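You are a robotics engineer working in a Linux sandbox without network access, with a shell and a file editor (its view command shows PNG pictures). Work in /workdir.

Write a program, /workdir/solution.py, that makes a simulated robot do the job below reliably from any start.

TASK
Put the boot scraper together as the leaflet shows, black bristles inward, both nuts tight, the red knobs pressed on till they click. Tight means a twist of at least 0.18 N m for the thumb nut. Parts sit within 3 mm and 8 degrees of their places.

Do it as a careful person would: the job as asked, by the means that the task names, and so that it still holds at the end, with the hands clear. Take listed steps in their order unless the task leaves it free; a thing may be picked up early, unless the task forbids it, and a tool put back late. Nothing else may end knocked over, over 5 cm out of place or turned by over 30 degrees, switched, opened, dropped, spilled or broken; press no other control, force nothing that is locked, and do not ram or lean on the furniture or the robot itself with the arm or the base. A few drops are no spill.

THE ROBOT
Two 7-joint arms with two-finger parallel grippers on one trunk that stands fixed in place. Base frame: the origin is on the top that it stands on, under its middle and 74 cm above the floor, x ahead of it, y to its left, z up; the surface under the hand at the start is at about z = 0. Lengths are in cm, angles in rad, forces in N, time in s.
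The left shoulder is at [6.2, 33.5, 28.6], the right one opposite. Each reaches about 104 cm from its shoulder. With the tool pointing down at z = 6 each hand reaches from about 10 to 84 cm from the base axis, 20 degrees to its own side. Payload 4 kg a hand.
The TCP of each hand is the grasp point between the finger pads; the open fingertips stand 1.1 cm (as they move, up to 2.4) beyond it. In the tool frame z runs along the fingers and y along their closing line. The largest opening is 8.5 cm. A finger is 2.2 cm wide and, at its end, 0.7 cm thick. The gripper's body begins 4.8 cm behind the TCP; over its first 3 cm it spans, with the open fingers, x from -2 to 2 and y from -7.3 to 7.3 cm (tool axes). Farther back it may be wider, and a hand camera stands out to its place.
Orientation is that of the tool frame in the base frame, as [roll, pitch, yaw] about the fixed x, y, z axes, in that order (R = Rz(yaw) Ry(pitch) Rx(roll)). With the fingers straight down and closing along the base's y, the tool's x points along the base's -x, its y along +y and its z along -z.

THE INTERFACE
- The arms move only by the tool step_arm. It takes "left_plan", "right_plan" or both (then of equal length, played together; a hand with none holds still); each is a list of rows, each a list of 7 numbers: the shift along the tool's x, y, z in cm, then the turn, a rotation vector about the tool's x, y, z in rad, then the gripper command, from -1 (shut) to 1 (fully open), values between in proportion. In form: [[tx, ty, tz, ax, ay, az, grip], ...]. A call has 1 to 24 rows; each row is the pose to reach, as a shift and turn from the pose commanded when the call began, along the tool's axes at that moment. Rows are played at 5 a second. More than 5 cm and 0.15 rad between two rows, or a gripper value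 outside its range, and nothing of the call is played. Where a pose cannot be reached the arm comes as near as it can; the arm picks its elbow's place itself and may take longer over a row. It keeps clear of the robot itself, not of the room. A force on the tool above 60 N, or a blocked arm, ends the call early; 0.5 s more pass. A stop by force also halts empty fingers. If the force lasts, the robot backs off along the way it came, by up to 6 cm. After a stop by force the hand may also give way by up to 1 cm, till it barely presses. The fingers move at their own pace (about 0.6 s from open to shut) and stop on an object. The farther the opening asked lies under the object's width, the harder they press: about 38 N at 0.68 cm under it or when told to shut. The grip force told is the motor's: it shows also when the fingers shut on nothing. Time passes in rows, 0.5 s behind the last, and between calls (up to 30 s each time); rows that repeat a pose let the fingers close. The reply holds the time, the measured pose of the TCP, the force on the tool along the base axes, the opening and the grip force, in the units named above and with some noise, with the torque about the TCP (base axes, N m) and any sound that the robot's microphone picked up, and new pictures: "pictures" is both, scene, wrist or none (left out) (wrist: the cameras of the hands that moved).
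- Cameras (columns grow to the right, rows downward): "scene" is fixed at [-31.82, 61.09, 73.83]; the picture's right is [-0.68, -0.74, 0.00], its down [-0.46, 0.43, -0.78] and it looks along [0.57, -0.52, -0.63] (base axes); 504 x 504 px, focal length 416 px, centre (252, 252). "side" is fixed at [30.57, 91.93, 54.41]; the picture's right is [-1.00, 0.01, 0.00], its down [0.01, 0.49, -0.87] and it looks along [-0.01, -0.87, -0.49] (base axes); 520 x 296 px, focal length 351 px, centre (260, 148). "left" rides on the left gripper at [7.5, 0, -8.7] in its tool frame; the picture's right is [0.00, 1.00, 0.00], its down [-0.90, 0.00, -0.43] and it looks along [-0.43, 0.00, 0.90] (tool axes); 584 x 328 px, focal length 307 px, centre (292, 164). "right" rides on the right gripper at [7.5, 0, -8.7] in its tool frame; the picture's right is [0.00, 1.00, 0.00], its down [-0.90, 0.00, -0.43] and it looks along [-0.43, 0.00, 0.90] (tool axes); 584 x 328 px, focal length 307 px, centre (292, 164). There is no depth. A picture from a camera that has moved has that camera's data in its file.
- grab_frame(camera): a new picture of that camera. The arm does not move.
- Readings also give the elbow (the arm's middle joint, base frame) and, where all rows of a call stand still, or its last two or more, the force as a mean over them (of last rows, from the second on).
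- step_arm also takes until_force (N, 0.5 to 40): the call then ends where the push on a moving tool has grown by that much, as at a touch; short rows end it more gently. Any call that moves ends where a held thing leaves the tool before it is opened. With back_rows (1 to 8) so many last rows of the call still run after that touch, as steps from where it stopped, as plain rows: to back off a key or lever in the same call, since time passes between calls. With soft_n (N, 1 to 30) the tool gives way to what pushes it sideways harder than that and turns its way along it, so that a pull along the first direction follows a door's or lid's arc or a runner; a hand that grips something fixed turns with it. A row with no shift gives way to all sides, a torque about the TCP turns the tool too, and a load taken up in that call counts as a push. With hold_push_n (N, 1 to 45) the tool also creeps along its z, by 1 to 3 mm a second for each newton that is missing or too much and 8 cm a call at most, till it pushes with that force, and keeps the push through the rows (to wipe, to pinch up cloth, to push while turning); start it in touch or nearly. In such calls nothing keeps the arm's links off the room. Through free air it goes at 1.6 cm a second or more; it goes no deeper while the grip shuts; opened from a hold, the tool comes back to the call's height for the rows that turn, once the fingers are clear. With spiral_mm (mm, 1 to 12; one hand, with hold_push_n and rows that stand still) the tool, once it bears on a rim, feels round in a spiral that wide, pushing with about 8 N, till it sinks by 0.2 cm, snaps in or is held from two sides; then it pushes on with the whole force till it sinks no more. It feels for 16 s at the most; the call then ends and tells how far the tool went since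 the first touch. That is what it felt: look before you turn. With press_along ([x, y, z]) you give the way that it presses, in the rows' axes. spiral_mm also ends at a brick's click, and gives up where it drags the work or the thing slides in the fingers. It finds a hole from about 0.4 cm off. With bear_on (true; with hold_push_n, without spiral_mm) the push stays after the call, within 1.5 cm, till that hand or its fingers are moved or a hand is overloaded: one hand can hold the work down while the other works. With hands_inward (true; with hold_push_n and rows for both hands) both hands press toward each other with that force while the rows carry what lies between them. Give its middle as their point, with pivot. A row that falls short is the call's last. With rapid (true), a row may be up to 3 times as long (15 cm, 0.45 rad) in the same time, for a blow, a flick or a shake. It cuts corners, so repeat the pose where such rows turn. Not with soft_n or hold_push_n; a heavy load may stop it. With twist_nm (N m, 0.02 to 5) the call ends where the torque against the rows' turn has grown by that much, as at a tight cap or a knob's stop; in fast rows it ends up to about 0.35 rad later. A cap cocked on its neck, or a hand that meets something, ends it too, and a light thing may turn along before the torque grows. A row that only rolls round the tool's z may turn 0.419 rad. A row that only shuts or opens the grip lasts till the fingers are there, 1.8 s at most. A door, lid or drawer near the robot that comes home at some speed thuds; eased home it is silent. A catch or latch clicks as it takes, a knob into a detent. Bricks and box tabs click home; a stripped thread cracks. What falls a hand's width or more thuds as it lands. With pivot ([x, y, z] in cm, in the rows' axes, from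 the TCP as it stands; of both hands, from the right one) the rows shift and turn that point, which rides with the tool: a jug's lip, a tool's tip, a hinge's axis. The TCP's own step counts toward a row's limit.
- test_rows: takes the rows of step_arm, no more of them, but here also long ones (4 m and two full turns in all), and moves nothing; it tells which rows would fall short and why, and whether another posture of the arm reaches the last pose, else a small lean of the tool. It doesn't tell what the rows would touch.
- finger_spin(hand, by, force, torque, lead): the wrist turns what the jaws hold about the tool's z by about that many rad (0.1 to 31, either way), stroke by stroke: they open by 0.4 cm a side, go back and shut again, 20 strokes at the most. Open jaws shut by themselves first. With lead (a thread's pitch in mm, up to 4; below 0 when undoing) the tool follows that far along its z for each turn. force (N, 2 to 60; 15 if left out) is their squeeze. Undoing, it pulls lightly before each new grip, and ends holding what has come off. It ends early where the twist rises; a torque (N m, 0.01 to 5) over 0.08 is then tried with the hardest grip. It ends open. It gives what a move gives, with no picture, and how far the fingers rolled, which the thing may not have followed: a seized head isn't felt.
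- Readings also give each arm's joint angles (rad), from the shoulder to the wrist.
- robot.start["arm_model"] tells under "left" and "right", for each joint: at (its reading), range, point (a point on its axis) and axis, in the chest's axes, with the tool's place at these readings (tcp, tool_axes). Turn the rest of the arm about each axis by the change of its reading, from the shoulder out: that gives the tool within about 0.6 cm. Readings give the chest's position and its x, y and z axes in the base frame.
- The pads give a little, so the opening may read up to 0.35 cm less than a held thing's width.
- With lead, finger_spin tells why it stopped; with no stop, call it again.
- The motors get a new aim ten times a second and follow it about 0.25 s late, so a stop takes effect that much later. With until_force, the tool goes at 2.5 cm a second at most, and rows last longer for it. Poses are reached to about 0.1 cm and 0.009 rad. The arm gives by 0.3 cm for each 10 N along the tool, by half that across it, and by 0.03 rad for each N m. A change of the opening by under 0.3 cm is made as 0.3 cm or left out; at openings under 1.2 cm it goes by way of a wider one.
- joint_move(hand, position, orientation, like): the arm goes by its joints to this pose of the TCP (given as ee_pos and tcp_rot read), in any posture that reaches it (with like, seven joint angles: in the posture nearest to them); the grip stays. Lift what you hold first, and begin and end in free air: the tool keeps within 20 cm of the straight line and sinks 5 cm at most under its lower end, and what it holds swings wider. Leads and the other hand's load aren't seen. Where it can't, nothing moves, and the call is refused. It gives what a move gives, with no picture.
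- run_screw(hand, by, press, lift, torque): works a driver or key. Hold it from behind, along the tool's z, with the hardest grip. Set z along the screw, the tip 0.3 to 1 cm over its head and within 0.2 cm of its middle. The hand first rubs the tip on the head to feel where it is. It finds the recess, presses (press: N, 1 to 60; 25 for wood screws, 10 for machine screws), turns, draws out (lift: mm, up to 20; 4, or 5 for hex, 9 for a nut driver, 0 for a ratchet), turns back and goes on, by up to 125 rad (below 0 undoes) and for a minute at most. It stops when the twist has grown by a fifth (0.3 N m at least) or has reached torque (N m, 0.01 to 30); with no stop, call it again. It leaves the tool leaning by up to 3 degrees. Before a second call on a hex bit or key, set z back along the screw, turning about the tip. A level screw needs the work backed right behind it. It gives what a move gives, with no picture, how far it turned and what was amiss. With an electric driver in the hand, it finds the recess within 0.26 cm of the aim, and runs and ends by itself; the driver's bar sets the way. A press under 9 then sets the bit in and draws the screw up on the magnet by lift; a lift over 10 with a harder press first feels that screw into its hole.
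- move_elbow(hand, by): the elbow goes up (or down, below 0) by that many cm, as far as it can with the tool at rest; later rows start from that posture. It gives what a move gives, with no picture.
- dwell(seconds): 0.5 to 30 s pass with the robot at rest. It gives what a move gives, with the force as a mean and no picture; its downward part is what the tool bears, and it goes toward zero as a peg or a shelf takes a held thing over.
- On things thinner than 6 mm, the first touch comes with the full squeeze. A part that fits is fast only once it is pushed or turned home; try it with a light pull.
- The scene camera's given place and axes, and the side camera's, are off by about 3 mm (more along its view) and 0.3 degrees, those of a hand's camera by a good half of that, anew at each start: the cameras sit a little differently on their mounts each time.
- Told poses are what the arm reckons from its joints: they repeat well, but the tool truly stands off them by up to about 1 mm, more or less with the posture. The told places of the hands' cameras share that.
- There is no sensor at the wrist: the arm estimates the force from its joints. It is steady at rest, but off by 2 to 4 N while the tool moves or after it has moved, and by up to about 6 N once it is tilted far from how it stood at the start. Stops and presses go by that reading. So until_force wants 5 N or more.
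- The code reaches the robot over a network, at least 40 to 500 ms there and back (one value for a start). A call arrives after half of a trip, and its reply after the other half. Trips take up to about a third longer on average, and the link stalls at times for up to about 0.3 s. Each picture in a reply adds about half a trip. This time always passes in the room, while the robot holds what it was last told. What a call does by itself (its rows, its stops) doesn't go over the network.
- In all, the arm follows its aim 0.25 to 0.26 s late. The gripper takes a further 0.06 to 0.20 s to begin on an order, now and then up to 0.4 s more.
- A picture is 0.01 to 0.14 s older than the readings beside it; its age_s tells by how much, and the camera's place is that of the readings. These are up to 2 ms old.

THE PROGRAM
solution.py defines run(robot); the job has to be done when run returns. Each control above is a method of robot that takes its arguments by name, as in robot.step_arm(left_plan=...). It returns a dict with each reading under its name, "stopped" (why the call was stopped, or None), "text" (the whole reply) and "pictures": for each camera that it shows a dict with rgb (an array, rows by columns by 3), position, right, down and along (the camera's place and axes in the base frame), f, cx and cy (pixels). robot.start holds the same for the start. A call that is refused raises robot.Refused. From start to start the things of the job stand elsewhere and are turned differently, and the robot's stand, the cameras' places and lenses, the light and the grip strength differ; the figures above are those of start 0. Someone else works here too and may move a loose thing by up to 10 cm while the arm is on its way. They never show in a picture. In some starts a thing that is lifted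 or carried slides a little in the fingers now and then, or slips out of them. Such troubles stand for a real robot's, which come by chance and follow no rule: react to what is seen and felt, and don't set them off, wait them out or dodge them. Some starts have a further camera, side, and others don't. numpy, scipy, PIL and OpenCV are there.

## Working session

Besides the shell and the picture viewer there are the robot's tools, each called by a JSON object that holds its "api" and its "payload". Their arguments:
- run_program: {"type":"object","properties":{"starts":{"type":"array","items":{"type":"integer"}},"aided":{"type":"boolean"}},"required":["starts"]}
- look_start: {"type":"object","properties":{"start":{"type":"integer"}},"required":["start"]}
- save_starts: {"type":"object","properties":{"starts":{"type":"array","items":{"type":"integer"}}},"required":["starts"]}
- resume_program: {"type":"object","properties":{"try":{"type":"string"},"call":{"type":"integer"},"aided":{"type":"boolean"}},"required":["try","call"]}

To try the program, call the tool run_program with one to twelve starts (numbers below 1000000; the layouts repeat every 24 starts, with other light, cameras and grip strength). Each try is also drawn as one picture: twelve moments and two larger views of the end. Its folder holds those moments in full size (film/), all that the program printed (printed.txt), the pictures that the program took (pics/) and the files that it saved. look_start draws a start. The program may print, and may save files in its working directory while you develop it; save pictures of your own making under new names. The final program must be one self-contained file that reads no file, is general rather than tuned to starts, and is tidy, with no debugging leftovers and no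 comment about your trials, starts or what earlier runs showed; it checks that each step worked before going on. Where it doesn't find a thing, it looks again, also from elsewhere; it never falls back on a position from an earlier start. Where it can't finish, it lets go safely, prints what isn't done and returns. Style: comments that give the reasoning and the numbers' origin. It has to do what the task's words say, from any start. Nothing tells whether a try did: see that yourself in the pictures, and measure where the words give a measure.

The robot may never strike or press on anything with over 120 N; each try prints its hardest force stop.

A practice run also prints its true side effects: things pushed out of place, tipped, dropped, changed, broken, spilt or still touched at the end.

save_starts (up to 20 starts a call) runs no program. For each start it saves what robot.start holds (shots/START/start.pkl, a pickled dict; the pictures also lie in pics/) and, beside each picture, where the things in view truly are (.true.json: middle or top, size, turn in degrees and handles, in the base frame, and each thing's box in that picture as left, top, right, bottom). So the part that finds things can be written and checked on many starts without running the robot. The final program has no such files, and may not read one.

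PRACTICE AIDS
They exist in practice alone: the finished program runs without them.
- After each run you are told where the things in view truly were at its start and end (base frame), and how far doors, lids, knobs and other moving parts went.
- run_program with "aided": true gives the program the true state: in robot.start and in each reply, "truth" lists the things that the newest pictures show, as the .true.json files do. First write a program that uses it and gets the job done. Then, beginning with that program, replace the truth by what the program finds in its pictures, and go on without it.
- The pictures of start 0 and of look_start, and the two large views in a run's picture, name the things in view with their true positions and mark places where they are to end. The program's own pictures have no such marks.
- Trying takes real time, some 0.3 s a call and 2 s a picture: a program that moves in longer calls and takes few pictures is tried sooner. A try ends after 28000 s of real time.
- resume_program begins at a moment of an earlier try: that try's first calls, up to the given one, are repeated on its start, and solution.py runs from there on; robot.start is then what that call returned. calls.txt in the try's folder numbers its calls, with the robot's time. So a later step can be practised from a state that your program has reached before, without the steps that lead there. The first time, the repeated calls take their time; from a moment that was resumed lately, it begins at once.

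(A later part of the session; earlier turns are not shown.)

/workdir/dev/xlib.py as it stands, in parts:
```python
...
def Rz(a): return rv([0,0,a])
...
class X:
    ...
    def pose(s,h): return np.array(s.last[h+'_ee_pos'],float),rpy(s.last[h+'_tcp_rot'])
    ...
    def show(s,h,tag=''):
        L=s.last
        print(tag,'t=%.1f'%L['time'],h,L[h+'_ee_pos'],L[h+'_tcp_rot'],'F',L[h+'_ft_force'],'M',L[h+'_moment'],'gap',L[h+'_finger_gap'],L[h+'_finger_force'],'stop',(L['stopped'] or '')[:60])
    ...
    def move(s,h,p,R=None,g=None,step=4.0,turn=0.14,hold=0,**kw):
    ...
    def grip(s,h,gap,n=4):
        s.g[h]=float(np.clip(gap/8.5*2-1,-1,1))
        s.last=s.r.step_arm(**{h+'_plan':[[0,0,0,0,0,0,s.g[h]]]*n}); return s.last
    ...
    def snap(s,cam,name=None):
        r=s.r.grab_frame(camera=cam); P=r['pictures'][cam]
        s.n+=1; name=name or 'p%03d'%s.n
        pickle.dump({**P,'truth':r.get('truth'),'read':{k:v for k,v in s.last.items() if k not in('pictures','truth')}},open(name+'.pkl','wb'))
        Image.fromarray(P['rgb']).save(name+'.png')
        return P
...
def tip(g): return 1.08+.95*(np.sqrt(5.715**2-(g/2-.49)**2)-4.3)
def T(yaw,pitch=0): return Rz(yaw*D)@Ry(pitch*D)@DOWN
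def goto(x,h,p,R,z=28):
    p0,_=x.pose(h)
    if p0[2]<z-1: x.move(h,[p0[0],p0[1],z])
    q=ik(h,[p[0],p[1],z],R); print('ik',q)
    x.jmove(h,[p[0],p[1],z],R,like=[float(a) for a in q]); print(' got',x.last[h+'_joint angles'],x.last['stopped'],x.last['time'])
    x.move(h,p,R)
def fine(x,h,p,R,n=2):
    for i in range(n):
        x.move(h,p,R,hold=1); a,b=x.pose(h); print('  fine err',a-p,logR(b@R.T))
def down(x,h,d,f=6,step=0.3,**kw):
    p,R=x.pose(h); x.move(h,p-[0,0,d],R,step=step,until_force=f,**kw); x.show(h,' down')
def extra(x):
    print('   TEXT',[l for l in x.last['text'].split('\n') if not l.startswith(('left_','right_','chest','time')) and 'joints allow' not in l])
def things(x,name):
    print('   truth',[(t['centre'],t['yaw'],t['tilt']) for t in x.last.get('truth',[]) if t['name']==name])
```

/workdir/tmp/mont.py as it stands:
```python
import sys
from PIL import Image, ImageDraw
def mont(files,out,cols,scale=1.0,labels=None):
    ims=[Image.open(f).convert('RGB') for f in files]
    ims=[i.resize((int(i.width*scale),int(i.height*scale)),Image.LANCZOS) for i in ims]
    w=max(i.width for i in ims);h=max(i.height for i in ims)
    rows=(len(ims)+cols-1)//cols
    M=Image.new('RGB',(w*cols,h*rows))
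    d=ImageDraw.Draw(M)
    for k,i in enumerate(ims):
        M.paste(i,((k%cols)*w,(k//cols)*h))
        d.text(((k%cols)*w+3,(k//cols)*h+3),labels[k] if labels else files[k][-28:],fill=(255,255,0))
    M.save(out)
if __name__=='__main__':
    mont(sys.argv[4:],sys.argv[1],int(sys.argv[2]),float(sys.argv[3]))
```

View /workdir/tmp/a.png

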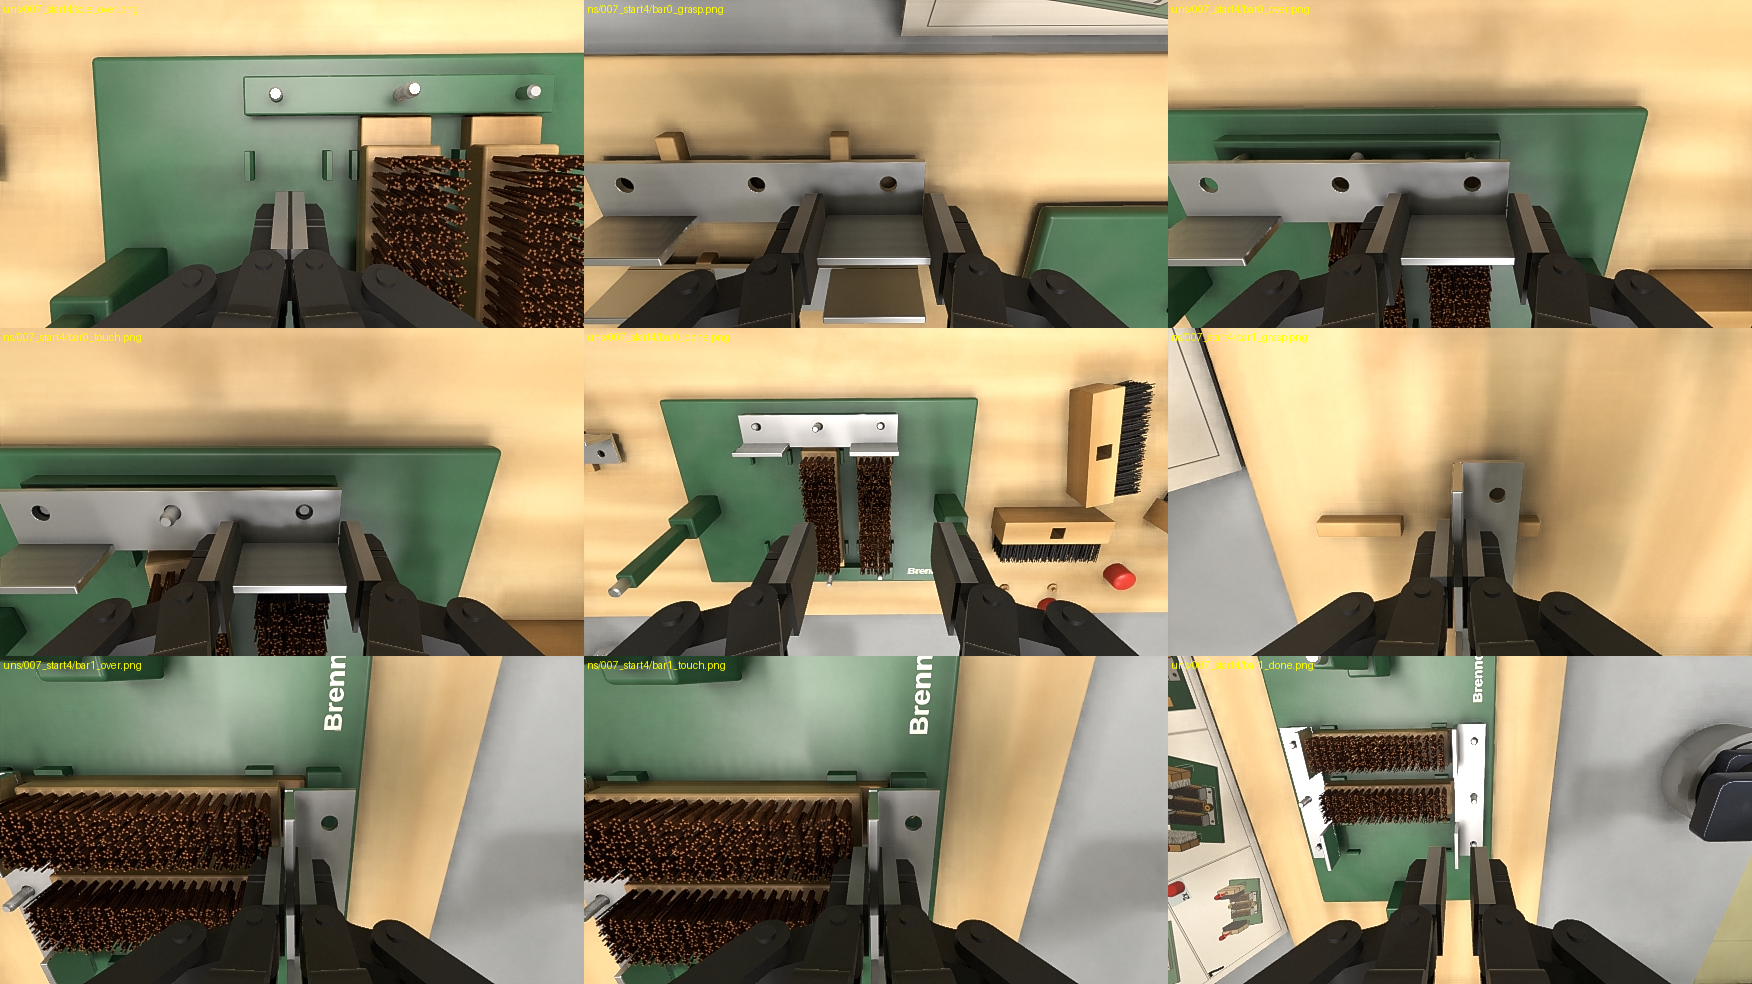

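```bash
cd /workdir; tail -2 runs/007_start4/calls.txt; cat > dev/e6.py <<'E'
def run(robot):
    x=X(robot); B=np.array([34,1,0.])
    h='left'
    def at(tp,R,g): return np.array(tp,float)-R[:,2]*tip(g)
    def look(n):
        x.last=robot.step_arm(left_plan=[[0,0,0,0,0,0,x.g[h]]],pictures='wrist'); things(x,n)
    R=T(180); x.grip(h,4.5)
    p=at([17.7,-20,1.2+0.65],R,2.6)
    goto(x,h,p+[0,0,6],R,24); x.snap(h,'nut_pre'); fine(x,h,p,R,1); x.grip(h,0,5); x.show(h,'grasp nut')
    x.move(h,p+[0,0,16],R); x.snap(h,'nut_lift')
    q=at(B+[8.4,0,3.7+0.65],R,2.6)
    x.move(h,[q[0],q[1],p[2]+16],R); x.move(h,q+[0,0,2.4],R); fine(x,h,q+[0,0,2.0],R); x.snap(h,'nut_over')
    down(x,h,2.2,5,0.2); print('   above seat',x.pose(h)[0]-q); x.snap(h,'nut_touch'); look('thumb nut')
    x.last=robot.step_arm(left_plan=[[0,0,0,0,0,0,x.g[h]]]*3,hold_push_n=6,spiral_mm=3); extra(x); x.show(h); print('   above seat',x.pose(h)[0]-q); x.snap(h,'nut_spiral');look('thumb nut')
    for i in range(6):
        x.last=robot.finger_spin(hand=h,by=[6,31,31,31,31,31][i],lead=1.0,torque=0.25); extra(x); x.show(h); print('   above seat',x.pose(h)[0]-q)
        s=x.last['text']; x.g[h]=x.last[h+'_finger_gap']/8.5*2-1; x.snap(h,'nut_spin%d'%i); look('thumb nut')
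        if 'twist' in s: break
E
cat dev/xlib.py dev/e6.py > solution.py
```

```text
103 193.7 s grab_frame
104 194.7 s step_arm
```

{"api": "resume_program", "payload": {"try": "007_start4", "call": 104, "aided": true}}

```text
start 4: the program ran to its end; ended at 253 s after 22 calls; force stops 0; side effects: scraper nut is still touched; sole brush is still touched; picture: runs/008_start4/film.png
truly, at the start (base frame, cm): sole brush middle [27.0, 22.0, 3.4], turned -90.0 degrees; sole brush middle [27.0, 29.0, 3.4], turned -90.0 degrees; sole brush middle [27.0, 36.0, 3.4], turned -90.0 degrees; clamp bar middle [39.9, 28.0, 3.5], turned -90.0 degrees; clamp bar middle [45.5, 28.0, 3.5], turned 90.0 degrees; side brush middle [30.2, -22.5, 2.9], turned -180.0 degrees; side brush middle [32.4, -39.7, 2.9], turned -15.0 degrees; side brush middle [40.3, -25.9, 2.9], turned -77.0 degrees; side brush middle [48.1, -36.0, 2.9], turned -87.0 degrees; thumb nut middle [17.7, -20.0, 2.0], turned -113.0 degrees; red knob middle [23.8, -33.0, 2.3], turned 17.0 degrees; thumb nut middle [16.0, -30.6, 1.3], turned -3.0 degrees; red knob middle [18.5, -26.1, 2.3], turned 91.0 degrees; boot scraper leaflet middle [61.3, 1.0, 13.3], turned -90.0 degrees; boot scraper base middle [34.0, 1.0, 8.3], turned -90.0 degrees; boot scraper board middle [34.0, 1.0, 1.0], turned -90.0 degrees
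truly, at the end (base frame, cm): sole brush middle [33.9, 1.1, 4.8], turned -90.0 degrees; sole brush middle [34.1, -4.0, 4.6], turned -90.0 degrees; sole brush middle [27.0, 36.0, 3.4], turned -90.0 degrees; clamp bar middle [26.0, 1.1, 5.0], turned -90.0 degrees; clamp bar middle [41.9, 1.1, 5.2], turned 90.0 degrees; side brush middle [30.2, -22.5, 2.9], turned -180.0 degrees; side brush middle [32.4, -39.7, 2.9], turned -15.0 degrees; side brush middle [40.3, -25.9, 2.9], turned -77.0 degrees; side brush middle [48.1, -36.0, 2.9], turned -87.0 degrees; thumb nut middle [42.4, 1.0, 5.1], turned -176.0 degrees; red knob middle [23.8, -33.0, 2.3], turned 17.0 degrees; thumb nut middle [16.1, -30.7, 1.3], turned -9.0 degrees; red knob middle [18.5, -26.1, 2.3], turned 91.0 degrees; boot scraper base middle [34.0, 1.0, 8.3], turned -90.0 degrees; boot scraper board middle [34.0, 1.0, 1.0], turned -90.0 degrees; boot scraper leaflet middle [61.3, 1.0, 13.3], turned -90.0 degrees
ik [ 1.354  0.605 -0.     1.231  0.     1.306 -1.354]
 got [1.367, 0.606, 0.024, 1.229, -0.01, 1.309, -1.342] None 202.4
  fine err [-0.01  -0.03  -0.049] [-0.002  0.    -0.002]
grasp nut t=207.4 left [17.66, -20.03, 4.2] [3.14, 0.0, 0.007] F [-0.1, 2.4, 0.9] M [-0.42, 0.06, -0.1] gap 2.59 46.0 stop 
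  fine err [-0.03   0.08  -0.069] [-0.006  0.003 -0.003]
  fine err [ 0.01  -0.03   0.021] [ 0.004 -0.007 -0.004]
 down t=217.2 left [42.41, 0.99, 7.99] [-3.136, -0.005, -0.004] F [-0.3, 2.4, 0.9] M [-0.31, 0.02, 0.02] gap 2.59 45.6 stop stopped in row 6 (left hand): the force on the tool changed 
   above seat [ 0.01  -0.01   1.271]
   truth [([42.5, 1.0, 5.8], -110.0, 1), ([16.1, -30.7, 1.3], -9.0, 54)]
   TEXT ['the left tool went since the first touch: [-0.04, 0.02, -0.05]']
 t=236.2 left [42.33, 1.06, 7.25] [3.138, -0.023, -0.026] F [-1.5, 1.9, 5.5] M [-0.29, -0.31, 0.03] gap 2.56 45.8 stop 
   above seat [-0.07   0.06   0.531]
   truth [([42.4, 1.0, 5.1], -110.0, 0), ([16.1, -30.7, 1.3], -9.0, 53)]
   TEXT ['fingers rolled: 0.838', 'strokes: 2', 'stopped: the twist at the wrist rose to the torque asked for']
 t=251.3 left [42.97, 0.45, 7.74] [-3.138, -0.005, -1.51] F [6.3, 1.8, 0.1] M [-0.27, -0.09, -0.11] gap 3.76 0.0 stop the twist at the wrist rose to the torque asked for
   above seat [ 0.57  -0.55   1.021]
   truth [([42.4, 1.0, 5.1], -176.0, 0), ([16.1, -30.7, 1.3], -9.0, 53)]
```

```bash
cd /workdir; d=runs/008_start4; python3 tmp/mont.py tmp/a.png 3 1 $d/nut_{pre,lift,over,touch,spiral,spin0}.png
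```

```text
(no output)
```

View /workdir/tmp/a.png

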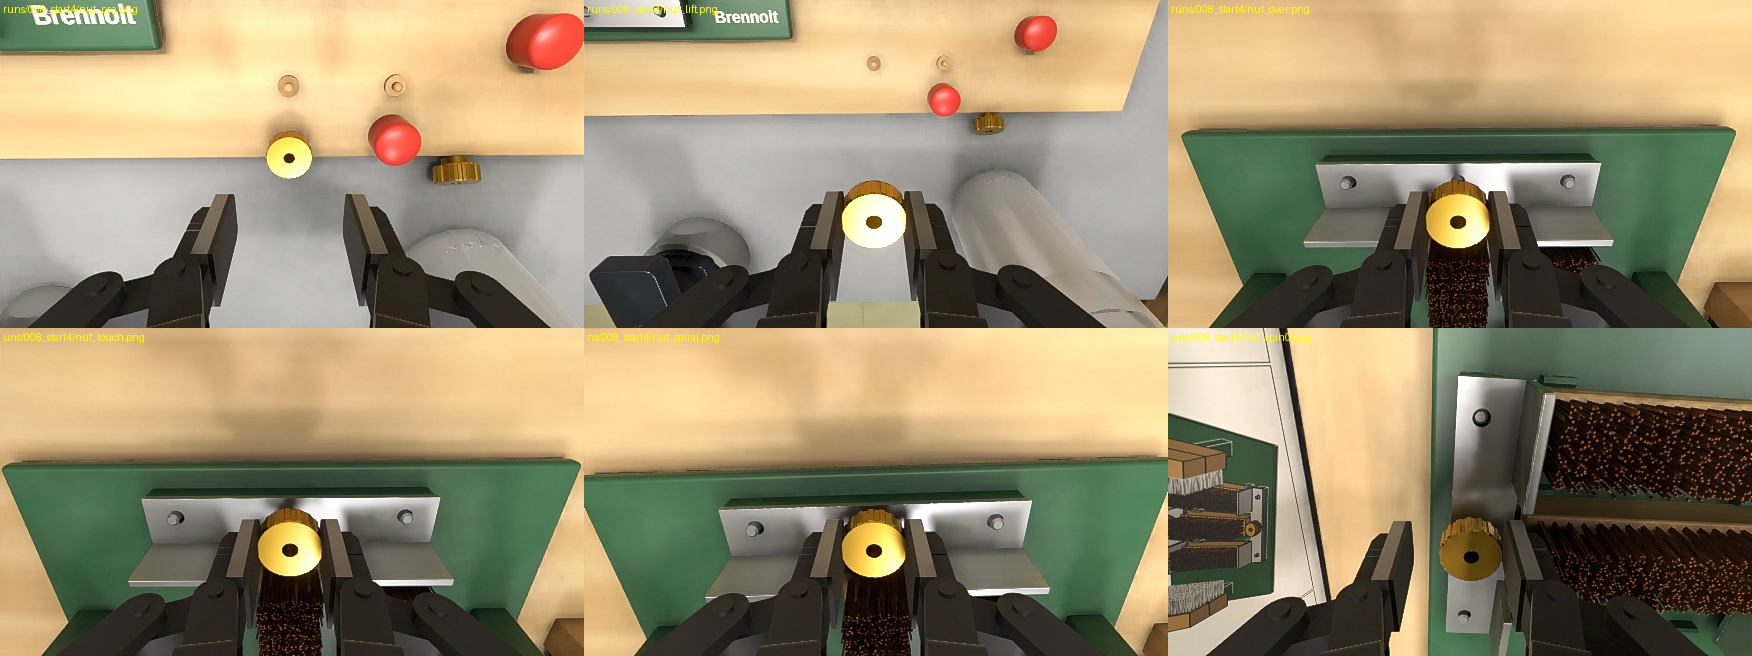

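```bash
cd /workdir; tail -13 runs/008_start4/calls.txt | head -8; cat > dev/e7.py <<'E'
def run(robot):
    x=X(robot); B=np.array([34,1,0.]); h='left'; x.g[h]=-1
    def at(tp,R,g): return np.array(tp,float)-R[:,2]*tip(g)
    def st(rows,**kw): x.last=robot.step_arm(left_plan=[[float(a) for a in r] for r in rows],**kw); return x.last
    def look(n):
        st([[0,0,0,0,0,0,x.g[h]]],pictures='wrist'); things(x,n)
    R=T(180); q=at(B+[8.4,0,3.7+0.65],R,2.6)
    st([[0,0,0,0,0,0,-1]]*8,hold_push_n=8); extra(x); x.show(h); print('   above seat',x.pose(h)[0]-q); look('thumb nut')
    p=x.pose(h)[0]
    st([[0,0,0,0,0,a,-1] for a in (.25,.5)],hold_push_n=6); x.show(h);
    G=lambda w:w/8.5*2-1
    for i in range(45):
        x.g[h]=G(3.0); st([[0,0,0,0,0,0,G(3.0)]]); 
        x.move(h,[p[0],p[1],q[2]+0.1],T(180+28),turn=0.14); m0=x.last['left_moment'][2]
        st([[0,0,0,0,0,0,-1]]); m1=x.last['left_moment'][2]; gf=x.last['left_finger_force']; x.g[h]=-1
        y0=x.last['left_tcp_rot'][2]
        st([[0,0,0,0,0,a,-1] for a in np.linspace(0,0.98,7)[1:]],twist_nm=0.3)
        L=x.last; print(i,'t',L['time'],'Mz',m0,m1,L['left_moment'][2],'F',L['left_ft_force'],'turned %.2f'%(y0-L['left_tcp_rot'][2]),gf,L['left_finger_gap'],L['stopped'] and L['stopped'][:90])
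        stop=L['stopped']
        if i%4==0 or stop: look('thumb nut')
        if stop:
            x.last=robot.dwell(seconds=1); x.show(h,'dwell'); things(x,'clamp bar')
            for k in range(8):
                st([[0,0,0,0,0,0.03,-1],[0,0,0,0,0,0.06,-1],[0,0,0,0,0,0.06,-1],[0,0,0,0,0,0.06,-1]],pictures='wrist'); x.show(h,'more'); things(x,'thumb nut'); extra(x)
            x.grip(h,3.0,3); x.show(h,'open')
            break
E
cat dev/xlib.py dev/e7.py > solution.py
```

```text
114 213.1 s step_arm
115 214.1 s step_arm
116 215.1 s step_arm
117 215.2 s grab_frame
118 217.2 s step_arm
119 217.4 s grab_frame
120 218.4 s step_arm
121 236.2 s step_arm
```

{"api": "resume_program", "payload": {"try": "008_start4", "call": 119, "aided": true}}

```text
start 4: the program ran to its end; ended at 490 s after 180 calls; force stops 0; side effects: none; picture: runs/009_start4/film.png
truly, at the start (base frame, cm): sole brush middle [27.0, 22.0, 3.4], turned -90.0 degrees; sole brush middle [27.0, 29.0, 3.4], turned -90.0 degrees; sole brush middle [27.0, 36.0, 3.4], turned -90.0 degrees; clamp bar middle [39.9, 28.0, 3.5], turned -90.0 degrees; clamp bar middle [45.5, 28.0, 3.5], turned 90.0 degrees; side brush middle [30.2, -22.5, 2.9], turned -180.0 degrees; side brush middle [32.4, -39.7, 2.9], turned -15.0 degrees; side brush middle [40.3, -25.9, 2.9], turned -77.0 degrees; side brush middle [48.1, -36.0, 2.9], turned -87.0 degrees; thumb nut middle [17.7, -20.0, 2.0], turned -113.0 degrees; red knob middle [23.8, -33.0, 2.3], turned 17.0 degrees; thumb nut middle [16.0, -30.6, 1.3], turned -3.0 degrees; red knob middle [18.5, -26.1, 2.3], turned 91.0 degrees; boot scraper leaflet middle [61.3, 1.0, 13.3], turned -90.0 degrees; boot scraper base middle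 [34.0, 1.0, 8.3], turned -90.0 degrees; boot scraper board middle [34.0, 1.0, 1.0], turned -90.0 degrees
truly, at the end (base frame, cm): sole brush middle [34.1, 1.0, 4.6], turned -90.0 degrees; sole brush middle [34.1, -4.0, 4.6], turned -90.0 degrees; sole brush middle [27.0, 36.0, 3.4], turned -90.0 degrees; clamp bar middle [26.1, 1.0, 4.9], turned -91.0 degrees; clamp bar middle [41.9, 1.0, 4.9], turned 90.0 degrees; side brush middle [30.2, -22.5, 2.9], turned -180.0 degrees; side brush middle [32.4, -39.7, 2.9], turned -15.0 degrees; side brush middle [40.3, -25.9, 2.9], turned -77.0 degrees; side brush middle [48.1, -36.0, 2.9], turned -87.0 degrees; thumb nut middle [42.4, 1.0, 4.5], turned -128.0 degrees; red knob middle [23.8, -33.0, 2.3], turned 17.0 degrees; thumb nut middle [16.0, -30.7, 1.2], turned -10.0 degrees; red knob middle [18.5, -26.1, 2.3], turned 91.0 degrees; boot scraper base middle [34.0, 1.0, 8.3], turned -90.0 degrees; boot scraper board middle [34.0, 1.0, 1.0], turned -90.0 degrees; boot scraper leaflet middle [61.3, 1.0, 13.3], turned -90.0 degrees
54.8 Mz -0.08 0.02 -0.12 F [-1.5, 1.7, 1.4] turned 0.98 45.6 2.59 None
36 t 461.3 Mz -0.05 -0.07 -0.02 F [1.3, 1.3, 1.2] turned 0.98 45.6 2.69 None
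   truth [([42.4, 1.0, 4.5], -46.0, 0), ([16.0, -30.7, 1.2], -10.0, 52)]
37 t 468.2 Mz 0.06 0.06 -0.17 F [-1.5, 1.8, 1.2] turned 0.99 45.5 2.56 None
38 t 473.7 Mz -0.2 -0.22 -0.3 F [0.0, 1.6, 0.2] turned 0.31 45.6 2.69 stopped in row 3 (left hand): the torque grew by the amount asked; the commanded pose is n
   truth [([42.4, 1.0, 4.5], -123.0, 0), ([16.0, -30.7, 1.2], -10.0, 52)]
dwell t=476.3 left [42.34, 1.04, 6.8] [3.14, 0.0, 0.188] F [-0.6, 2.3, 0.0] M [-0.54, -0.08, 0.1] gap 2.69 45.7 stop 
   truth [([26.1, 1.0, 4.9], -91.0, 2), ([41.9, 1.0, 4.9], 90.0, 0)]
more t=477.7 left [42.34, 1.05, 6.79] [3.14, 0.0, 0.134] F [-0.1, 2.3, -0.3] M [-0.61, 0.01, 0.12] gap 2.69 46.0 stop 
   truth [([42.4, 1.0, 4.5], -125.0, 0), ([16.0, -30.7, 1.2], -10.0, 52)]
   TEXT []
more t=479.2 left [42.34, 1.05, 6.79] [3.141, 0.0, 0.077] F [-0.5, 2.5, -0.2] M [-0.42, -0.05, 0.3] gap 2.69 46.7 stop 
   truth [([42.4, 1.0, 4.5], -128.0, 0), ([16.0, -30.7, 1.2], -10.0, 52)]
   TEXT []
more t=480.7 left [42.37, 1.05, 6.79] [3.141, 0.0, 0.01] F [-0.3, 0.4, -0.5] M [-0.21, -0.17, 0.18] gap 2.69 45.8 stop 
   truth [([42.4, 1.0, 4.5], -128.0, 0), ([16.0, -30.7, 1.2], -10.0, 51)]
   TEXT []
more t=482.1 left [42.36, 1.05, 6.78] [3.141, 0.0, -0.049] F [-0.3, 1.6, 1.6] M [-0.16, -0.09, 0.24] gap 2.69 45.8 stop 
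   truth [([42.4, 1.0, 4.5], -128.0, 0), ([16.0, -30.7, 1.2], -10.0, 51)]
   TEXT []
more t=483.6 left [42.35, 1.05, 6.78] [-3.14, -0.002, -0.108] F [1.9, 0.5, -0.1] M [0.02, 0.16, -0.07] gap 2.69 45.7 stop 
   truth [([42.4, 1.0, 4.5], -129.0, 0), ([16.0, -30.7, 1.2], -10.0, 51)]
   TEXT []
more t=485.1 left [42.37, 1.05, 6.78] [-3.14, -0.002, -0.171] F [0.0, 0.0, 0.5] M [0.14, -0.05, -0.04] gap 2.69 46.2 stop 
   truth [([42.4, 1.0, 4.5], -129.0, 0), ([16.0, -30.7, 1.2], -10.0, 51)]
   TEXT []
more t=486.6 left [42.35, 1.05, 6.77] [-3.14, -0.002, -0.239] F [0.4, 0.0, 0.0] M [-0.07, -0.07, -0.32] gap 2.64 46.1 stop 
   truth [([42.4, 1.0, 4.5], -129.0, 0), ([16.0, -30.7, 1.2], -10.0, 51)]
   TEXT []
more t=488.1 left [42.35, 1.05, 6.77] [-3.138, -0.002, -0.298] F [-0.1, 0.4, -0.3] M [-0.27, -0.04, -0.38] gap 2.59 45.8 stop 
   truth [([42.4, 1.0, 4.5], -129.0, 0), ([16.0, -30.7, 1.2], -10.0, 51)]
   TEXT []
open t=489.8 left [42.35, 1.06, 6.85] [3.138, -0.004, -0.295] F [0.1, 0.8, -0.2] M [-0.12, -0.05, -0.05] gap 3.01 0.1 stop
```

```bash
cd /workdir; head -56 runs/009_start4/printed.txt | cut -c1-130 | sed 's/, (\[16.*//'
```

```text
   TEXT []
 t=219.7 left [42.36, 1.06, 7.32] [-3.138, -0.005, -0.004] F [-3.7, 4.2, 8.9] M [-0.16, -0.13, 0.05] gap 2.59 45.6 stop 
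   above seat [-0.04   0.06   0.601]
   truth [([42.4, 1.0, 5.1], -110.0, 0)
 t=222.0 left [42.36, 1.07, 7.31] [-3.138, -0.003, -0.499] F [-4.0, 6.3, 7.9] M [-0.29, -0.37, -0.01] gap 2.56 45.9 stop 
0 t 228.9 Mz -0.07 0.02 -0.07 F [-1.7, 4.6, 1.4] turned 0.98 46.1 2.69 None
   truth [([42.4, 1.0, 5.1], 166.0, 0)
1 t 235.8 Mz 0.0 -0.01 -0.06 F [-1.5, -1.1, 0.9] turned 0.98 46.0 2.64 None
2 t 241.7 Mz -0.09 -0.07 -0.09 F [-1.3, 4.1, 0.8] turned 0.98 45.0 2.64 None
3 t 248.1 Mz 0.0 0.01 -0.02 F [-1.3, -0.6, 1.4] turned 0.99 45.7 2.69 None
4 t 254.2 Mz -0.12 -0.11 -0.11 F [-1.3, 2.1, -0.1] turned 0.99 45.4 2.59 None
   truth [([42.4, 1.0, 5.0], -60.0, 0)
5 t 261.2 Mz -0.09 -0.07 -0.06 F [-1.6, 2.3, -0.5] turned 0.98 45.9 2.69 None
6 t 267.5 Mz -0.08 -0.06 -0.04 F [-2.6, 1.3, 0.3] turned 0.98 45.7 2.56 None
7 t 273.8 Mz -0.04 -0.08 -0.05 F [-0.8, 2.1, 0.3] turned 0.98 45.3 2.69 None
8 t 280.1 Mz -0.11 -0.09 -0.06 F [-0.4, 1.7, -1.0] turned 0.98 45.3 2.59 None
   truth [([42.4, 1.0, 5.0], 78.0, 0)
9 t 287.3 Mz -0.13 -0.06 -0.09 F [0.2, 1.1, 1.1] turned 0.98 46.2 2.69 None
10 t 293.4 Mz -0.03 -0.05 -0.08 F [-1.1, 1.8, -0.5] turned 0.98 46.1 2.64 None
11 t 299.6 Mz 0.02 0.0 -0.17 F [0.3, 2.0, 0.0] turned 0.98 45.8 2.69 None
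12 t 306.1 Mz -0.07 -0.08 -0.01 F [-0.6, 2.6, 2.1] turned 0.98 45.7 2.69 None
   truth [([42.4, 1.0, 4.9], -147.0, 0)
13 t 313.3 Mz -0.12 -0.11 -0.07 F [-1.4, 1.4, 0.9] turned 0.98 45.9 2.59 None
14 t 319.3 Mz -0.04 0.02 -0.07 F [-0.4, 1.7, 0.8] turned 0.98 45.7 2.69 None
15 t 325.3 Mz -0.13 -0.09 -0.05 F [-0.7, 0.5, 0.9] turned 0.98 46.3 2.56 None
16 t 332.4 Mz -0.17 -0.16 -0.13 F [-1.5, 1.5, -0.6] turned 0.98 46.0 2.69 None
   truth [([42.4, 1.0, 4.8], -13.0, 0)
17 t 339.7 Mz -0.06 -0.06 -0.03 F [1.6, -0.6, 0.9] turned 0.98 46.1 2.59 None
18 t 346.0 Mz -0.04 -0.01 -0.06 F [0.1, 0.9, 0.6] turned 0.98 45.8 2.69 None
19 t 352.1 Mz -0.13 -0.15 -0.04 F [1.1, 2.0, 0.4] turned 0.99 45.6 2.64 None
20 t 358.2 Mz -0.09 -0.1 -0.09 F [-0.4, 2.5, 0.4] turned 0.98 45.0 2.69 None
   truth [([42.4, 1.0, 4.8], 126.0, 0)
21 t 365.3 Mz 0.01 0.0 -0.09 F [-1.0, 0.1, 0.7] turned 0.98 45.1 2.69 None
22 t 371.6 Mz -0.11 -0.09 0.05 F [-1.6, 1.4, 0.8] turned 0.98 45.8 2.64 None
23 t 377.7 Mz -0.08 -0.09 -0.12 F [0.7, 1.7, 1.3] turned 0.98 45.5 2.69 None
24 t 383.6 Mz -0.11 -0.09 -0.09 F [-0.2, 2.6, 0.2] turned 0.98 45.9 2.59 None
   truth [([42.4, 1.0, 4.7], -99.0, 0)
25 t 390.8 Mz -0.04 -0.1 -0.08 F [0.1, 3.0, 1.8] turned 0.98 45.6 2.69 None
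26 t 396.9 Mz -0.14 -0.12 -0.16 F [1.4, 1.5, 0.6] turned 0.99 45.9 2.59 None
27 t 403.0 Mz 0.02 0.02 -0.09 F [-1.4, 1.0, 1.2] turned 0.98 45.8 2.69 None
28 t 409.1 Mz -0.03 -0.01 -0.14 F [1.0, 2.7, 0.6] turned 0.98 46.1 2.59 None
   truth [([42.4, 1.0, 4.6], 41.0, 0)
29 t 415.9 Mz -0.09 -0.08 -0.06 F [-1.7, 0.9, 1.1] turned 0.98 45.7 2.69 None
30 t 422.5 Mz -0.04 0.0 -0.08 F [-0.4, 1.8, 0.3] turned 0.98 45.9 2.59 None
31 t 429.1 Mz -0.03 -0.04 -0.19 F [-1.9, 0.6, 0.1] turned 0.98 46.0 2.69 None
32 t 435.7 Mz -0.1 -0.06 -0.06 F [-0.4, 1.2, 0.7] turned 0.99 45.6 2.64 None
   truth [([42.4, 1.0, 4.6], -179.0, 0)
33 t 442.6 Mz -0.09 -0.1 -0.09 F [-0.5, 1.0, 1.2] turned 0.98 45.4 2.64 None
34 t 448.7 Mz -0.05 -0.08 0.01 F [-0.3, 2.4, 0.3] turned 0.98 46.2 2.69 None
35 t 454.8 Mz -0.08 0.02 -0.12 F [-1.5, 1.7, 1.4] turned 0.98 45.6 2.59 None
36 t 461.3 Mz -0.05 -0.07 -0.02 F [1.3, 1.3, 1.2] turned 0.98 45.6 2.69 None
   truth [([42.4, 1.0, 4.5], -46.0, 0)
37 t 468.2 Mz 0.06 0.06 -0.17 F [-1.5, 1.8, 1.2] turned 0.99 45.5 2.56 None
38 t 473.7 Mz -0.2 -0.22 -0.3 F [0.0, 1.6, 0.2] turned 0.31 45.6 2.69 stopped in row 3 (left hand): the torque grew by the amount 
   truth [([42.4, 1.0, 4.5], -123.0, 0)
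dwell t=476.3 left [42.34, 1.04, 6.8] [3.14, 0.0, 0.188] F [-0.6, 2.3, 0.0] M [-0.54, -0.08, 0.1] gap 2.69 45.7 stop 
```

```bash
cd /workdir; tail -13 runs/009_start4/calls.txt | head -5
cat > dev/e8.py <<'E'
def run(robot):
    x=X(robot); B=np.array([34,1,0.]); h='left'; x.g[h]=-1; t0=time.time(); s0=x.last['time']
    def at(tp,R,g): return np.array(tp,float)-R[:,2]*tip(g)
    def st(rows,**kw): x.last=robot.step_arm(left_plan=[[float(a) for a in r] for r in rows],**kw); return x.last
    def look(n):
        st([[0,0,0,0,0,0,x.g[h]]],pictures='wrist'); things(x,n)
    p=x.pose(h)[0]; G=lambda w:w/8.5*2-1
    for sg,tw in [(1,.3),(1,.4),(1,.55),(1,.8),(-1,.15),(-1,.22),(-1,.3),(-1,.45),(1,.45)]:
        x.g[h]=G(3.0); st([[0,0,0,0,0,0,G(3.0)]]); x.move(h,p,T(180+20*sg))
        st([[0,0,0,0,0,0,-1]]); x.g[h]=-1; y0=x.last['left_tcp_rot'][2]; m1=x.last['left_moment'][2]
        st([[0,0,0,0,0,a*sg,-1] for a in np.linspace(0,0.7,13)[1:]],twist_nm=tw,pictures='wrist')
        L=x.last; print(sg,tw,'Mz',m1,L['left_moment'][2],'turned %.2f'%(y0-L['left_tcp_rot'][2]),L['left_finger_gap'],bool(L['stopped']),[t['yaw'] for t in L['truth'] if t['name']=='thumb nut'][:1]); extra(x) if 'sound' in L['text'] else 0
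    x.grip(h,3.0,1); x.move(h,p,T(180))
    print('real',time.time()-t0,'sim',x.last['time']-s0)
    # side brush at (30.2,-22.5), bristles to -x, hole at x=31.5
    R=T(90); x.move(h,p+[0,0,20]); x.grip(h,7.0)
    p=at([30.2,-22.5+2.5,1.2+1.4],R,5.2)
    goto(x,h,p+[0,0,6],R,26); x.snap(h,'side_pre'); fine(x,h,p,R,1); x.grip(h,0,5); x.show(h,'grasp side')
    x.move(h,p+[0,0,17],R); x.snap(h,'side_lift')
    R2=Rz(-90*D)@R; q=B+[0,-12.2,7.4]+Rz(-90*D)@(p-[31.5,-22.5,1.2])
    x.move(h,q+[0,0,10],R2); fine(x,h,q+[0.12,0.1,8.6],R2); x.snap(h,'side_over')
    down(x,h,9,8,0.4); print('   above seat',x.pose(h)[0]-q); x.snap(h,'side_touch')
    if x.pose(h)[0][2]-q[2]>0.5:
        st([[0,0,0,0,0,0,-1]]*3,hold_push_n=10,spiral_mm=4); extra(x); x.show(h); print('   above seat',x.pose(h)[0]-q)
    x.grip(h,6.2,2); x.move(h,x.pose(h)[0]+[0,0,12]); x.snap(h,'side_done'); look('side brush')
    # knob at (23.8,-33)
    R=T(150); x.grip(h,4.5)
    p=at([23.8,-33,1.2+0.5],R,2.6)
    goto(x,h,p+[0,0,6],R,24); x.snap(h,'knob_pre'); fine(x,h,p,R,1); x.grip(h,0,5); x.show(h,'grasp knob')
    x.move(h,p+[0,0,17],R); x.snap(h,'knob_lift')
    q=at(B+[0,12.2,14.3+0.5],R,2.6)
    x.move(h,q+[0,0,4],R); fine(x,h,q+[0.1,0.1,1.8],R); x.snap(h,'knob_over')
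    down(x,h,2.2,7,0.2); print('   above seat',x.pose(h)[0]-q); extra(x); look('red knob')
    for f in (10,20,30,40):
        st([[0,0,0,0,0,0,-1]]*6,hold_push_n=f); extra(x); x.show(h); print('   above seat',x.pose(h)[0]-q); x.snap(h,'knob_%d'%f); look('red knob')
    x.grip(h,4,2); x.move(h,x.pose(h)[0]+[0,0,6]); x.snap(h,'knob_done'); look('red knob')
    print('real',time.time()-t0,'sim',x.last['time']-s0)
E
cat dev/xlib.py dev/e8.py > solution.py
```

```text
287 472.4 s step_arm
288 473.7 s step_arm
289 474.6 s step_arm
290 476.3 s dwell
291 477.7 s step_arm
```

{"api": "resume_program", "payload": {"try": "009_start4", "call": 288, "aided": true}}

```text
start 4: the program ran to its end; ended at 601 s after 88 calls; force stops 0; side effects: none; picture: runs/010_start4/film.png
truly, at the start (base frame, cm): sole brush middle [27.0, 22.0, 3.4], turned -90.0 degrees; sole brush middle [27.0, 29.0, 3.4], turned -90.0 degrees; sole brush middle [27.0, 36.0, 3.4], turned -90.0 degrees; clamp bar middle [39.9, 28.0, 3.5], turned -90.0 degrees; clamp bar middle [45.5, 28.0, 3.5], turned 90.0 degrees; side brush middle [30.2, -22.5, 2.9], turned -180.0 degrees; side brush middle [32.4, -39.7, 2.9], turned -15.0 degrees; side brush middle [40.3, -25.9, 2.9], turned -77.0 degrees; side brush middle [48.1, -36.0, 2.9], turned -87.0 degrees; thumb nut middle [17.7, -20.0, 2.0], turned -113.0 degrees; red knob middle [23.8, -33.0, 2.3], turned 17.0 degrees; thumb nut middle [16.0, -30.6, 1.3], turned -3.0 degrees; red knob middle [18.5, -26.1, 2.3], turned 91.0 degrees; boot scraper leaflet middle [61.3, 1.0, 13.3], turned -90.0 degrees; boot scraper base middle [34.0, 1.0, 8.3], turned -90.0 degrees; boot scraper board middle [34.0, 1.0, 1.0], turned -90.0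 degrees
truly, at the end (base frame, cm): sole brush middle [34.1, 1.0, 4.6], turned -90.0 degrees; sole brush middle [34.1, -4.0, 4.6], turned -90.0 degrees; sole brush middle [27.0, 36.0, 3.4], turned -90.0 degrees; clamp bar middle [26.1, 1.0, 4.9], turned -91.0 degrees; clamp bar middle [41.9, 1.0, 4.9], turned 90.0 degrees; side brush middle [34.1, -9.8, 9.1], turned 90.0 degrees; side brush middle [32.4, -39.7, 2.9], turned -15.0 degrees; side brush middle [40.3, -25.9, 2.9], turned -77.0 degrees; side brush middle [48.1, -36.0, 2.9], turned -87.0 degrees; thumb nut middle [42.4, 1.0, 4.5], turned -125.0 degrees; red knob middle [34.0, 13.2, 15.4], turned 7.0 degrees; thumb nut middle [16.0, -30.7, 1.2], turned -10.0 degrees; red knob middle [18.5, -26.1, 2.3], turned 91.0 degrees; boot scraper base middle [34.0, 1.0, 8.3], turned -90.0 degrees; boot scraper board middle [34.0, 1.0, 1.0], turned -90.0 degrees; boot scraper leaflet middle [61.3, 1.0, 13.3], turned -90.0 degrees
0.3, 1.8, 0.4] M [-0.14, -0.08, -0.02] gap 5.2 45.7 stop 
  fine err [ 0.02  -0.05  -0.061] [-0.008 -0.005  0.002]
  fine err [0.    0.04  0.039] [ 0.002 -0.005 -0.008]
 down t=552.6 left [36.56, -9.81, 10.95] [3.14, 0.004, 3.136] F [-0.1, 1.2, 0.7] M [-0.24, 0.0, 0.06] gap 5.2 45.2 stop stopped in row 23 (left hand): the force on the tool changed
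   above seat [0.06  0.09  0.109]
   truth [([34.1, -9.8, 9.1], 90.0, 0), ([32.4, -39.7, 2.9], -15.0, 0), ([40.3, -25.9, 2.9], -77.0, 0), ([48.1, -36.0, 2.9], -87.0, 0)]
ik [ 1.307  1.133 -0.     0.164  0.     1.845 -0.784]
 got [1.306, 1.129, 0.0, 0.173, 0.002, 1.84, -0.782] None 567.7
  fine err [-0.05   0.    -0.009] [-0.004  0.     0.009]
grasp knob t=573.0 left [23.77, -32.99, 4.05] [3.138, -0.002, -0.515] F [-0.3, 1.7, -0.1] M [-0.21, -0.13, -0.11] gap 2.56 45.8 stop 
  fine err [ 0.02  -0.04  -0.039] [ 0.001  0.002 -0.001]
  fine err [0.02  0.05  0.061] [ 0.    -0.    -0.001]
 down t=584.2 left [33.99, 13.29, 18.05] [3.14, 0.001, -0.527] F [-3.1, 1.4, -0.3] M [-0.13, -0.04, 0.03] gap 2.56 46.1 stop stopped in row 7 (left hand): the force on the tool changed 
   above seat [-0.01   0.09   0.881]
   TEXT ["stopped in row 7 (left hand): the force on the tool changed by as much as was asked; the commanded pose now lies on the row's line, as far along as the tool got"]
   truth [([34.0, 13.2, 16.2], 16.0, 1), ([18.5, -26.1, 2.3], 91.0, 0)]
   TEXT []
 t=586.9 left [33.96, 13.28, 17.33] [3.14, 0.0, -0.527] F [-5.1, 4.0, 10.3] M [-0.35, 0.0, -0.02] gap 2.56 45.8 stop 
   above seat [-0.04   0.08   0.161]
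   truth [([34.0, 13.2, 15.5], 16.0, 0), ([18.5, -26.1, 2.3], 91.0, 0)]
   TEXT []
 t=589.8 left [33.97, 13.27, 17.32] [3.14, -0.002, -0.527] F [-7.1, 5.4, 19.6] M [-0.31, 0.04, -0.04] gap 2.56 45.9 stop 
   above seat [-0.03   0.07   0.151]
   truth [([34.1, 13.2, 15.5], 16.0, 0), ([18.5, -26.1, 2.3], 91.0, 0)]
   TEXT []
 t=592.8 left [34.04, 13.22, 17.08] [3.14, -0.006, -0.527] F [-8.4, 5.5, 28.1] M [-0.41, 0.04, 0.03] gap 2.56 45.4 stop 
   above seat [ 0.04   0.02  -0.089]
   truth [([34.1, 13.2, 15.5], 13.0, 0), ([18.5, -26.1, 2.3], 91.0, 0)]
   TEXT ['heard: snap']
 t=595.8 left [34.21, 13.13, 16.2] [3.14, -0.011, -0.527] F [-9.0, 4.5, 37.0] M [-0.19, -0.02, 0.01] gap 2.56 46.0 stop 
   above seat [ 0.21  -0.07  -0.969]
   truth [([34.0, 13.2, 15.4], 7.0, 0), ([18.5, -26.1, 2.3], 91.0, 0)]
   truth [([34.0, 13.2, 15.4], 7.0, 0), ([18.5, -26.1, 2.3], 91.0, 0)]
real 195.46488761901855 sim 127.19999999999999
```

```bash
cd /workdir; d=runs/010_start4; cat $d/printed.txt | cut -c1-200; python3 tmp/mont.py tmp/a.png 3 1 $d/side_{pre,lift,over,touch,done}.png $d/knob_{lift,over,40,done}.png
```

```text
1 0.3 Mz 0.01 -0.2 turned 0.02 2.56 True [-125.0]
1 0.4 Mz -0.11 -0.33 turned 0.05 2.56 True [-127.0]
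1 0.55 Mz -0.15 -0.18 turned 0.14 2.59 True [-131.0]
1 0.8 Mz -0.04 -0.07 turned 0.70 2.64 False [-136.0]
-1 0.15 Mz -0.22 -0.05 turned 0.00 2.64 True [-136.0]
-1 0.22 Mz -0.19 -0.42 turned -0.69 2.59 False [-127.0]
-1 0.3 Mz 0.15 0.26 turned -0.09 2.56 True [-123.0]
-1 0.45 Mz 0.21 -0.06 turned -0.70 2.56 False [-88.0]
1 0.45 Mz -0.05 -0.27 turned 0.65 2.56 True [-125.0]
real 100.51961040496826 sim 53.400000000000034
ik [ 1.142  0.699 -0.     0.995  0.     1.448  0.428]
 got [1.129, 0.7, -0.031, 0.991, 0.024, 1.45, 0.417] None 534.6
  fine err [0.04  0.08  0.069] [ 0.002 -0.     0.001]
grasp side t=539.7 left [30.24, -19.92, 4.74] [3.142, 0.002, -1.57] F [-0.3, 1.8, 0.4] M [-0.14, -0.08, -0.02] gap 5.2 45.7 stop 
  fine err [ 0.02  -0.05  -0.061] [-0.008 -0.005  0.002]
  fine err [0.    0.04  0.039] [ 0.002 -0.005 -0.008]
 down t=552.6 left [36.56, -9.81, 10.95] [3.14, 0.004, 3.136] F [-0.1, 1.2, 0.7] M [-0.24, 0.0, 0.06] gap 5.2 45.2 stop stopped in row 23 (left hand): the force on the tool changed
   above seat [0.06  0.09  0.109]
   truth [([34.1, -9.8, 9.1], 90.0, 0), ([32.4, -39.7, 2.9], -15.0, 0), ([40.3, -25.9, 2.9], -77.0, 0), ([48.1, -36.0, 2.9], -87.0, 0)]
ik [ 1.307  1.133 -0.     0.164  0.     1.845 -0.784]
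 got [1.306, 1.129, 0.0, 0.173, 0.002, 1.84, -0.782] None 567.7
  fine err [-0.05   0.    -0.009] [-0.004  0.     0.009]
grasp knob t=573.0 left [23.77, -32.99, 4.05] [3.138, -0.002, -0.515] F [-0.3, 1.7, -0.1] M [-0.21, -0.13, -0.11] gap 2.56 45.8 stop 
  fine err [ 0.02  -0.04  -0.039] [ 0.001  0.002 -0.001]
  fine err [0.02  0.05  0.061] [ 0.    -0.    -0.001]
 down t=584.2 left [33.99, 13.29, 18.05] [3.14, 0.001, -0.527] F [-3.1, 1.4, -0.3] M [-0.13, -0.04, 0.03] gap 2.56 46.1 stop stopped in row 7 (left hand): the force on the tool changed 
   above seat [-0.01   0.09   0.881]
   TEXT ["stopped in row 7 (left hand): the force on the tool changed by as much as was asked; the commanded pose now lies on the row's line, as far along as the tool got"]
   truth [([34.0, 13.2, 16.2], 16.0, 1), ([18.5, -26.1, 2.3], 91.0, 0)]
   TEXT []
 t=586.9 left [33.96, 13.28, 17.33] [3.14, 0.0, -0.527] F [-5.1, 4.0, 10.3] M [-0.35, 0.0, -0.02] gap 2.56 45.8 stop 
   above seat [-0.04   0.08   0.161]
   truth [([34.0, 13.2, 15.5], 16.0, 0), ([18.5, -26.1, 2.3], 91.0, 0)]
   TEXT []
 t=589.8 left [33.97, 13.27, 17.32] [3.14, -0.002, -0.527] F [-7.1, 5.4, 19.6] M [-0.31, 0.04, -0.04] gap 2.56 45.9 stop 
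   above seat [-0.03   0.07   0.151]
   truth [([34.1, 13.2, 15.5], 16.0, 0), ([18.5, -26.1, 2.3], 91.0, 0)]
   TEXT []
 t=592.8 left [34.04, 13.22, 17.08] [3.14, -0.006, -0.527] F [-8.4, 5.5, 28.1] M [-0.41, 0.04, 0.03] gap 2.56 45.4 stop 
   above seat [ 0.04   0.02  -0.089]
   truth [([34.1, 13.2, 15.5], 13.0, 0), ([18.5, -26.1, 2.3], 91.0, 0)]
   TEXT ['heard: snap']
 t=595.8 left [34.21, 13.13, 16.2] [3.14, -0.011, -0.527] F [-9.0, 4.5, 37.0] M [-0.19, -0.02, 0.01] gap 2.56 46.0 stop 
   above seat [ 0.21  -0.07  -0.969]
   truth [([34.0, 13.2, 15.4], 7.0, 0), ([18.5, -26.1, 2.3], 91.0, 0)]
   truth [([34.0, 13.2, 15.4], 7.0, 0), ([18.5, -26.1, 2.3], 91.0, 0)]
real 195.46488761901855 sim 127.19999999999999
```

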